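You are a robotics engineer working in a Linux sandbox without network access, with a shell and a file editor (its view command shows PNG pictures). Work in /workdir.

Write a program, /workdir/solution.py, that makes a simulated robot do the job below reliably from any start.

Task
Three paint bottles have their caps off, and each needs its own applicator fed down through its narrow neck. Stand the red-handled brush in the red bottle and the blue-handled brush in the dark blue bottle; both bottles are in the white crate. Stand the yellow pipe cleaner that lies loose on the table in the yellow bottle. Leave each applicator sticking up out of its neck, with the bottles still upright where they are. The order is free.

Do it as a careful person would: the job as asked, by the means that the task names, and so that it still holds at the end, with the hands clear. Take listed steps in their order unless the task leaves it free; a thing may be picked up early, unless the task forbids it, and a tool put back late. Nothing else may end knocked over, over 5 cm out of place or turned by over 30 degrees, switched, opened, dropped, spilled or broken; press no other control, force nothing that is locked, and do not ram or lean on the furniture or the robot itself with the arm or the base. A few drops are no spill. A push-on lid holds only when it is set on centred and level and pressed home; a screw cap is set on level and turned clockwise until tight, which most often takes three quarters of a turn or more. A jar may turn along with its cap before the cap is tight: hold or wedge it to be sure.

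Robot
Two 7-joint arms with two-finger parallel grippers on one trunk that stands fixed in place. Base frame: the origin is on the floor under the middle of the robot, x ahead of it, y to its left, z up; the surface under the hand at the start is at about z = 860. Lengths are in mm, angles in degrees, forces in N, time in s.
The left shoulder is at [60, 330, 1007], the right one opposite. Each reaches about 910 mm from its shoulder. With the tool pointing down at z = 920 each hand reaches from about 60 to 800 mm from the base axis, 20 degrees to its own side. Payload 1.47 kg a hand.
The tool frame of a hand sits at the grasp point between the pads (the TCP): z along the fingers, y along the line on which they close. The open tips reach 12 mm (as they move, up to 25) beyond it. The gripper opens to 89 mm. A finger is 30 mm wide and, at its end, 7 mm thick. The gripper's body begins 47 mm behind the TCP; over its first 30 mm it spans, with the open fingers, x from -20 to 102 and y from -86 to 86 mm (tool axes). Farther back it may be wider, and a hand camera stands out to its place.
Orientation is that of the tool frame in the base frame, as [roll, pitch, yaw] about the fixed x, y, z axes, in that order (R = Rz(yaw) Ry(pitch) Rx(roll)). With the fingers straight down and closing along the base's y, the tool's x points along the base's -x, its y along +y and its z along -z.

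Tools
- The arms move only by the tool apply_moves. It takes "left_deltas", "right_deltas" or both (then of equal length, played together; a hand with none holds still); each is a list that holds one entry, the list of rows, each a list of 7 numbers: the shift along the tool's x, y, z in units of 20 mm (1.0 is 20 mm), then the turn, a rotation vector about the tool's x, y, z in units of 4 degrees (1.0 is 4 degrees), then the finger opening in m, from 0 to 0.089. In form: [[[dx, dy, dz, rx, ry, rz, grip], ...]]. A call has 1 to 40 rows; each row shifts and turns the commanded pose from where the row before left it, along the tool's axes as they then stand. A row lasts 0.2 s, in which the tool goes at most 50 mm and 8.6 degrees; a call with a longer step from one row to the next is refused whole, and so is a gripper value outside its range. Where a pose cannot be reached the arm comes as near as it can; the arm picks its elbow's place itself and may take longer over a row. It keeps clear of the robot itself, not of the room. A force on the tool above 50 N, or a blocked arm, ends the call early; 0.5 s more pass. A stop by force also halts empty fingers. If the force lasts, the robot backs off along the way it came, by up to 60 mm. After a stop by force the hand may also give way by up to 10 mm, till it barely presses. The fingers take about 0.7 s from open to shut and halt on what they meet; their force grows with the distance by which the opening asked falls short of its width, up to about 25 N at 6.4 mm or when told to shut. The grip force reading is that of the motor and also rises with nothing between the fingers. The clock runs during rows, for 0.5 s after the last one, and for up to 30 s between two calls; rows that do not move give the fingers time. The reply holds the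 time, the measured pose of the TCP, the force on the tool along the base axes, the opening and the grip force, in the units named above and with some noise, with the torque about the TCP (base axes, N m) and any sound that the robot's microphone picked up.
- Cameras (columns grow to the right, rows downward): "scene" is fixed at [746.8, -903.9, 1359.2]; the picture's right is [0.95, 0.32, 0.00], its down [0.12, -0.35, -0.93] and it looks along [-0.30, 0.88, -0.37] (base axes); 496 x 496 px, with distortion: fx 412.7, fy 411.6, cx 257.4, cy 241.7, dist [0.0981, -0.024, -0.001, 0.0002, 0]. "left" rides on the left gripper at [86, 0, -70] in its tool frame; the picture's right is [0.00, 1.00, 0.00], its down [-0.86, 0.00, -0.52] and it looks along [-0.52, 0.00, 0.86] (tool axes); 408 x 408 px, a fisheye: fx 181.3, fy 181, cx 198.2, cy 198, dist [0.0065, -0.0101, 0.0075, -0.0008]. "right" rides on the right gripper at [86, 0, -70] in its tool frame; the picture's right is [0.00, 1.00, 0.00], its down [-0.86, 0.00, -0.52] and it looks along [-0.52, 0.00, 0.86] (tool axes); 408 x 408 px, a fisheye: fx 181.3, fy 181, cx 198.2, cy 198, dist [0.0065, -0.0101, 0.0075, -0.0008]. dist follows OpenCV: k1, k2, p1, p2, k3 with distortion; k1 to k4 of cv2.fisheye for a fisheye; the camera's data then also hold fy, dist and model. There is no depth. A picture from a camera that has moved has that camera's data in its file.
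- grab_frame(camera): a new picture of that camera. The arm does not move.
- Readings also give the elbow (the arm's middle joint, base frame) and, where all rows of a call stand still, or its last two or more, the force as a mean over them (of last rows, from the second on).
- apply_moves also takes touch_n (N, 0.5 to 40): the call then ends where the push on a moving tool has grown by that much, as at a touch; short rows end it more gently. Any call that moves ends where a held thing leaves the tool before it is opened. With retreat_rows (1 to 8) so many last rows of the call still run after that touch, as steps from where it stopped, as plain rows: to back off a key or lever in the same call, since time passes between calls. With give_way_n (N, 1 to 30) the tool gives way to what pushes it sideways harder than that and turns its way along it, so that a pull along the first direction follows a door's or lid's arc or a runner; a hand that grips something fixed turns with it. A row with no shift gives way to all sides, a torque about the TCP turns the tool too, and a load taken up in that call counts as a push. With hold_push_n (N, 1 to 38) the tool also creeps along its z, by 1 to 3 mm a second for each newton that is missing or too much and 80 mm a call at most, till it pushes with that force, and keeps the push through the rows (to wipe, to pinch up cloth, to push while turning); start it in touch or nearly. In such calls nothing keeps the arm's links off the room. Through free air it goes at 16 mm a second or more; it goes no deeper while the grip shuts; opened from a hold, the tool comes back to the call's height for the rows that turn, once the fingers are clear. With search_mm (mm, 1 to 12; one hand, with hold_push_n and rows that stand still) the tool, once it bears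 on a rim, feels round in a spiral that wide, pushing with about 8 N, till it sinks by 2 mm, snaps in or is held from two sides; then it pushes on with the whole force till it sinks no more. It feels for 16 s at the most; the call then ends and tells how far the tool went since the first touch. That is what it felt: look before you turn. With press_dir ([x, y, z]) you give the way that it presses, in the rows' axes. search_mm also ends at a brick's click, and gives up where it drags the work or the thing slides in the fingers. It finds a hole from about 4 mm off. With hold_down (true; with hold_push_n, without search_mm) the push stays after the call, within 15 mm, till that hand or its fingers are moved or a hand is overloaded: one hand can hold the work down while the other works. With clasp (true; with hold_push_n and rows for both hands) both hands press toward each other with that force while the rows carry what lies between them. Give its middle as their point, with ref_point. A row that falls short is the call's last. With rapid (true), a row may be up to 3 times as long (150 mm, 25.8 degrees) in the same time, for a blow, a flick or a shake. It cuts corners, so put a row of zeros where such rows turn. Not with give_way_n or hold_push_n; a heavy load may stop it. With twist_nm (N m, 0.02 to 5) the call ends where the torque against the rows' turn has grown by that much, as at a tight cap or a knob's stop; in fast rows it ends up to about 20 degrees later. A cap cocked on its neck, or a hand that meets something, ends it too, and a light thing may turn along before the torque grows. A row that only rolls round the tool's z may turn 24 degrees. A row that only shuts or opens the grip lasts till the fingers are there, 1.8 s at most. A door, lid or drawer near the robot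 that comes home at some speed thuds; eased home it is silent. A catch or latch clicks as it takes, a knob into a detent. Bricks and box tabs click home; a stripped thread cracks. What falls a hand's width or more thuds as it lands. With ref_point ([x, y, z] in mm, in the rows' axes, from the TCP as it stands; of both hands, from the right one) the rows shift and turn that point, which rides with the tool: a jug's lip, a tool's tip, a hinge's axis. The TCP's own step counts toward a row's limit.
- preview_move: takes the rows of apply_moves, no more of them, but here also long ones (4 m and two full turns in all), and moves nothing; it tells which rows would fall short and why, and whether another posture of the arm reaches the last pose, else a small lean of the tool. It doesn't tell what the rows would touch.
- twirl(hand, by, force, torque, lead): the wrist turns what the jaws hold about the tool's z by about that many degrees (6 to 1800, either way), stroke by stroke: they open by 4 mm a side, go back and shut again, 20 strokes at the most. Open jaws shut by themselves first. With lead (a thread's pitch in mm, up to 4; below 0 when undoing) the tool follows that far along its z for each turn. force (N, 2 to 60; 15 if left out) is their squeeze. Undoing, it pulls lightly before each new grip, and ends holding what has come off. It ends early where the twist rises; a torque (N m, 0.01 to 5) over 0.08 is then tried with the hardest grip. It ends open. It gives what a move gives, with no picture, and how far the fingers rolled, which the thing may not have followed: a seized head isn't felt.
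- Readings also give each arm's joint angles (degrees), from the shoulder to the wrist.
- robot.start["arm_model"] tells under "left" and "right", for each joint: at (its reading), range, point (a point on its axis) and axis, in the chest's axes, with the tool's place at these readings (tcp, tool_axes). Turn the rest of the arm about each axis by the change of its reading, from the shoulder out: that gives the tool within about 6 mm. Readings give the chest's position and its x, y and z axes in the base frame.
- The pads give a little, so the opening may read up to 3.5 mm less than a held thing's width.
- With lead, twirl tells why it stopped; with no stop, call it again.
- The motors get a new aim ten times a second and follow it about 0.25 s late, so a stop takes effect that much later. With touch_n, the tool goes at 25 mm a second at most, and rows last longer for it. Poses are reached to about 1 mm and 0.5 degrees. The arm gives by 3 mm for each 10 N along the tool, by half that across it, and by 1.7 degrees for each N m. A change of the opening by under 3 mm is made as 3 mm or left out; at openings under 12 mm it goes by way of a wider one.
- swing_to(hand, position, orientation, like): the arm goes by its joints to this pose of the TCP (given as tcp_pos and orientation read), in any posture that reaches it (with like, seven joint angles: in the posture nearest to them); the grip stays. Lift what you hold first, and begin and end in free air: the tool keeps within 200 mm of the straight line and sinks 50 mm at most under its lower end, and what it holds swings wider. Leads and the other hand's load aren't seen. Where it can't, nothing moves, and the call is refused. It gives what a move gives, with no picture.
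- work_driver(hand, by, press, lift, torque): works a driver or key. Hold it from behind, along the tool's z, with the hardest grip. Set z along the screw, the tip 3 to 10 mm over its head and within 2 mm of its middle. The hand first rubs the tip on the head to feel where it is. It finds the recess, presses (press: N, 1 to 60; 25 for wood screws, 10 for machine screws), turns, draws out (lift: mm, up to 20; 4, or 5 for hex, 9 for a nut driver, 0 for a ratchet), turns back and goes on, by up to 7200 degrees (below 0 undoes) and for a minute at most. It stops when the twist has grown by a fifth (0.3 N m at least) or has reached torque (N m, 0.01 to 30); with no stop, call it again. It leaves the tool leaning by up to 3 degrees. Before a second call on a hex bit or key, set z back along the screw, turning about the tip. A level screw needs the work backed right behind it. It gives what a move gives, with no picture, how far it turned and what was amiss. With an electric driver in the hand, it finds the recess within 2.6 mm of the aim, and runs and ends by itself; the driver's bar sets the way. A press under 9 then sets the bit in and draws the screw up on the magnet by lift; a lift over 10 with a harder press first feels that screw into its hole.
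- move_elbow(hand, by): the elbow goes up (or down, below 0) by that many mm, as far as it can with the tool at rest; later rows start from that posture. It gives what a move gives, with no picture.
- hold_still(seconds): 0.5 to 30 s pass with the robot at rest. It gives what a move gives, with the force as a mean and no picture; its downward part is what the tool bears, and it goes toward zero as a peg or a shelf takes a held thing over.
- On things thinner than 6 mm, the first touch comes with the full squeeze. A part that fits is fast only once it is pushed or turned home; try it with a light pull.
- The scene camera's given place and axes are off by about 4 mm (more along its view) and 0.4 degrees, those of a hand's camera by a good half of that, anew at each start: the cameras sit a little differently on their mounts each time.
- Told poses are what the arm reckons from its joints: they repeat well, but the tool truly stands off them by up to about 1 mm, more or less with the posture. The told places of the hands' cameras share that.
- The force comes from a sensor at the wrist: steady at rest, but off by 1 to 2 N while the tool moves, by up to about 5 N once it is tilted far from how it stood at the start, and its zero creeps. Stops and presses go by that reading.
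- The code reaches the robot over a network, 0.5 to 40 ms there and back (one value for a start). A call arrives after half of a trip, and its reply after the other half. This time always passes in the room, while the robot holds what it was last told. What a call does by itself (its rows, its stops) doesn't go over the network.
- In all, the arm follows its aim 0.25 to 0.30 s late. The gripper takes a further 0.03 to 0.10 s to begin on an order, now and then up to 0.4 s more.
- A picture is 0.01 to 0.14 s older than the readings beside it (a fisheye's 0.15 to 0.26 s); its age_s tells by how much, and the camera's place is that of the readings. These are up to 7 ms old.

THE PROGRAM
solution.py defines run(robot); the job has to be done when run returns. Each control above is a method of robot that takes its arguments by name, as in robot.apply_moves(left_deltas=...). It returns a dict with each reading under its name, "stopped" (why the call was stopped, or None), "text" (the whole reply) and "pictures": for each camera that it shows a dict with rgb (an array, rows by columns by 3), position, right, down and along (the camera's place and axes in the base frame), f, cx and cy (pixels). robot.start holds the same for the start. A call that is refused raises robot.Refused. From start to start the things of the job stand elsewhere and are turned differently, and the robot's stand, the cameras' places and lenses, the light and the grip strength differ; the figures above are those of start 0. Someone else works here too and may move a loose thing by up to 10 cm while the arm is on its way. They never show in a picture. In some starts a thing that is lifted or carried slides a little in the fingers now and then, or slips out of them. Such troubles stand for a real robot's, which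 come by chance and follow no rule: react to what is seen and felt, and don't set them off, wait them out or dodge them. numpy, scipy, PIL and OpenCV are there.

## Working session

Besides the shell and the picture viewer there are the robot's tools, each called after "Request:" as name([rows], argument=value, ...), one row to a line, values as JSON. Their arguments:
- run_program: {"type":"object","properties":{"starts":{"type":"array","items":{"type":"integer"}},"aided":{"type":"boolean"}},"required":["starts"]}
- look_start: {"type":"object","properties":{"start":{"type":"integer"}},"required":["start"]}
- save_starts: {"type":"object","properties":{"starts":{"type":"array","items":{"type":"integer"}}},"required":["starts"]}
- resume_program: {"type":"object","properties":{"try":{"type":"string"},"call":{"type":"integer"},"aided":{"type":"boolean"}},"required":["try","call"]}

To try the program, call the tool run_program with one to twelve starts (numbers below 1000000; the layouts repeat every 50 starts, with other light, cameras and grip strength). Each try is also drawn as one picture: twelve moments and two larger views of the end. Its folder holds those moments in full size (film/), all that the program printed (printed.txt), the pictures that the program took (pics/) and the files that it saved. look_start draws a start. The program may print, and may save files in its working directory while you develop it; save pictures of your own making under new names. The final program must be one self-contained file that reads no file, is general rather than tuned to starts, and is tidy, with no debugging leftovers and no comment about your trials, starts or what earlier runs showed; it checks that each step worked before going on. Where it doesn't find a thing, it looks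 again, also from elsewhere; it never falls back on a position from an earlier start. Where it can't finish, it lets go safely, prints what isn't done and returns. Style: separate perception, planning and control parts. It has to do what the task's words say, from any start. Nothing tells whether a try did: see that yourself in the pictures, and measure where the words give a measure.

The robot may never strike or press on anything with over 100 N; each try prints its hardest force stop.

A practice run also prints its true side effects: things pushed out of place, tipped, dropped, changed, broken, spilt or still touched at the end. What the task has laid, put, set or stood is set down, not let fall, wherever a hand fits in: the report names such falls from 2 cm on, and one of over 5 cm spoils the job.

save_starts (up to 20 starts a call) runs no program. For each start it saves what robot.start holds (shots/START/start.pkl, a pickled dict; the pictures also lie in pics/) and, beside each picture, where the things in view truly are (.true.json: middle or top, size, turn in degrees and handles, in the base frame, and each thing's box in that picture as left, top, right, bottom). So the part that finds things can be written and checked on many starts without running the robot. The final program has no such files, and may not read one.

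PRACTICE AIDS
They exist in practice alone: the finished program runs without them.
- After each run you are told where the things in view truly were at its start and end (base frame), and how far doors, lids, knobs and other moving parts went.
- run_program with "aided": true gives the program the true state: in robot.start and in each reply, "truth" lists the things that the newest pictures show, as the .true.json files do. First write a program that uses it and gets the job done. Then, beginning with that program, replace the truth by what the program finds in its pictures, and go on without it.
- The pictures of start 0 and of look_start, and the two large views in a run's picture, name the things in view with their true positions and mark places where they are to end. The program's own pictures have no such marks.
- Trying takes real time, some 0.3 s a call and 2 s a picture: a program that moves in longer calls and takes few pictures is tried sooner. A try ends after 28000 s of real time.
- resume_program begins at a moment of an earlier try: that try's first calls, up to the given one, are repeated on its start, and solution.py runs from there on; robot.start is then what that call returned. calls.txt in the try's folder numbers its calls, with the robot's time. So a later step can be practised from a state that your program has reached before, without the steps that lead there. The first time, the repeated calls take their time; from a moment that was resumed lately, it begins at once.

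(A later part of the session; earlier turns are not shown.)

View /workdir/v/ends_038.png

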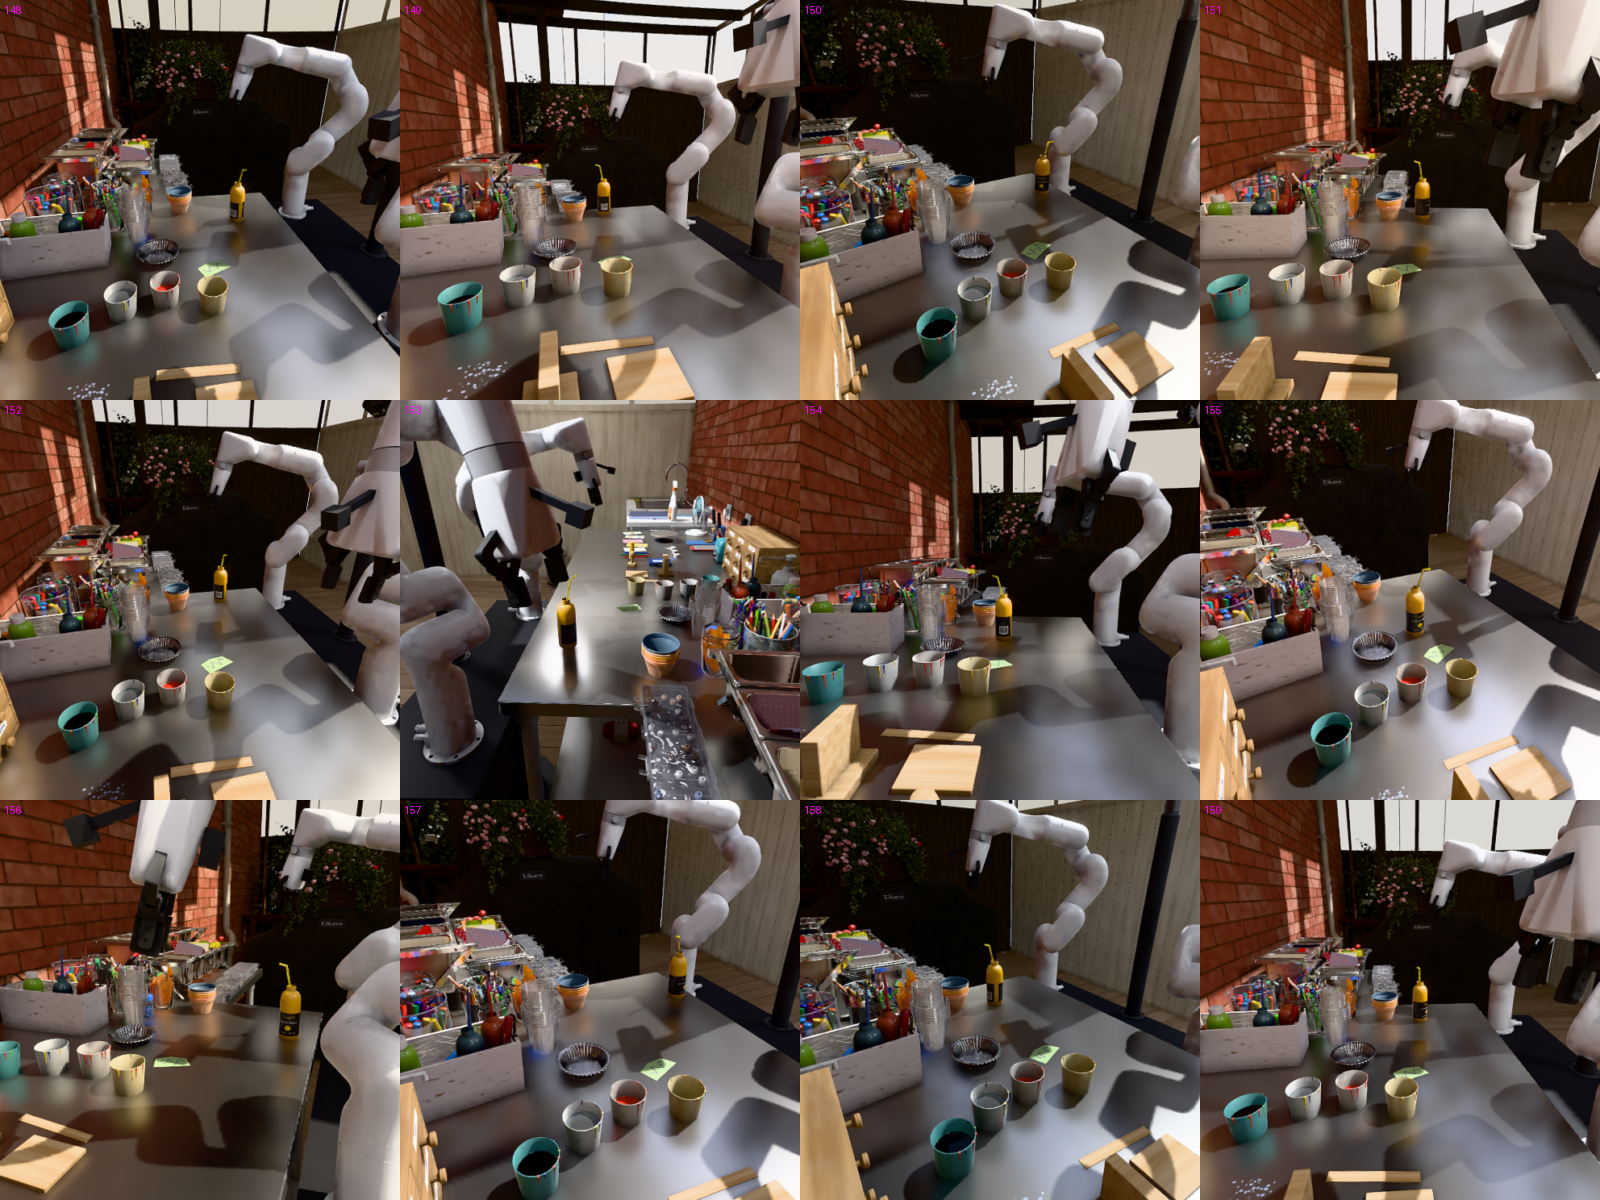

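```bash
cd /workdir && md5sum solution.py /tmp/solution_final5.py && wc -l solution.py && python3 -m py_compile solution.py && echo compiled && grep -nE "open\(|pickle|np\.load|imread|imwrite|truth|\.save\(|exec\(|__file__" solution.py; grep -nE "^(import|from) " solution.py; grep -niE "#.*(start [0-9]|trial|earlier run|debug)" solution.py; ls
```

```text
bb90688271334de1375ff1c00ed72e51  solution.py
bb90688271334de1375ff1c00ed72e51  /tmp/solution_final5.py
1661 solution.py
compiled
1245:    def open(self, opening):
1361:            arm.open(WIDE_OPEN)
1409:        arm.open(WIDE_OPEN)
1454:        arm.open(PINCH_OPENING)
1465:                arm.open(PINCH_OPENING)
1478:        arm.open(PINCH_OPENING + 6)
1492:                arm.open(WIDE_OPEN)
1512:        taker.open(WIDE_OPEN)
1533:        taker.open(HOLD_OPENING)
1540:            taker.open(HOLD_OPENING)
1543:        giver.open(HOLD_OPENING)
1554:            watcher.open(WIDE_OPEN)
1604:        feeder.open(55.0)
9:from dataclasses import dataclass, replace
10:from itertools import islice, product
12:import cv2
13:import numpy as np
14:from scipy import ndimage
15:from scipy.spatial.transform import Rotation
__pycache__
build.sh
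dev
pics
runs
shots
solution.py
src
start0
tools_ls.py
tools_ls2.py
up.py
v
```

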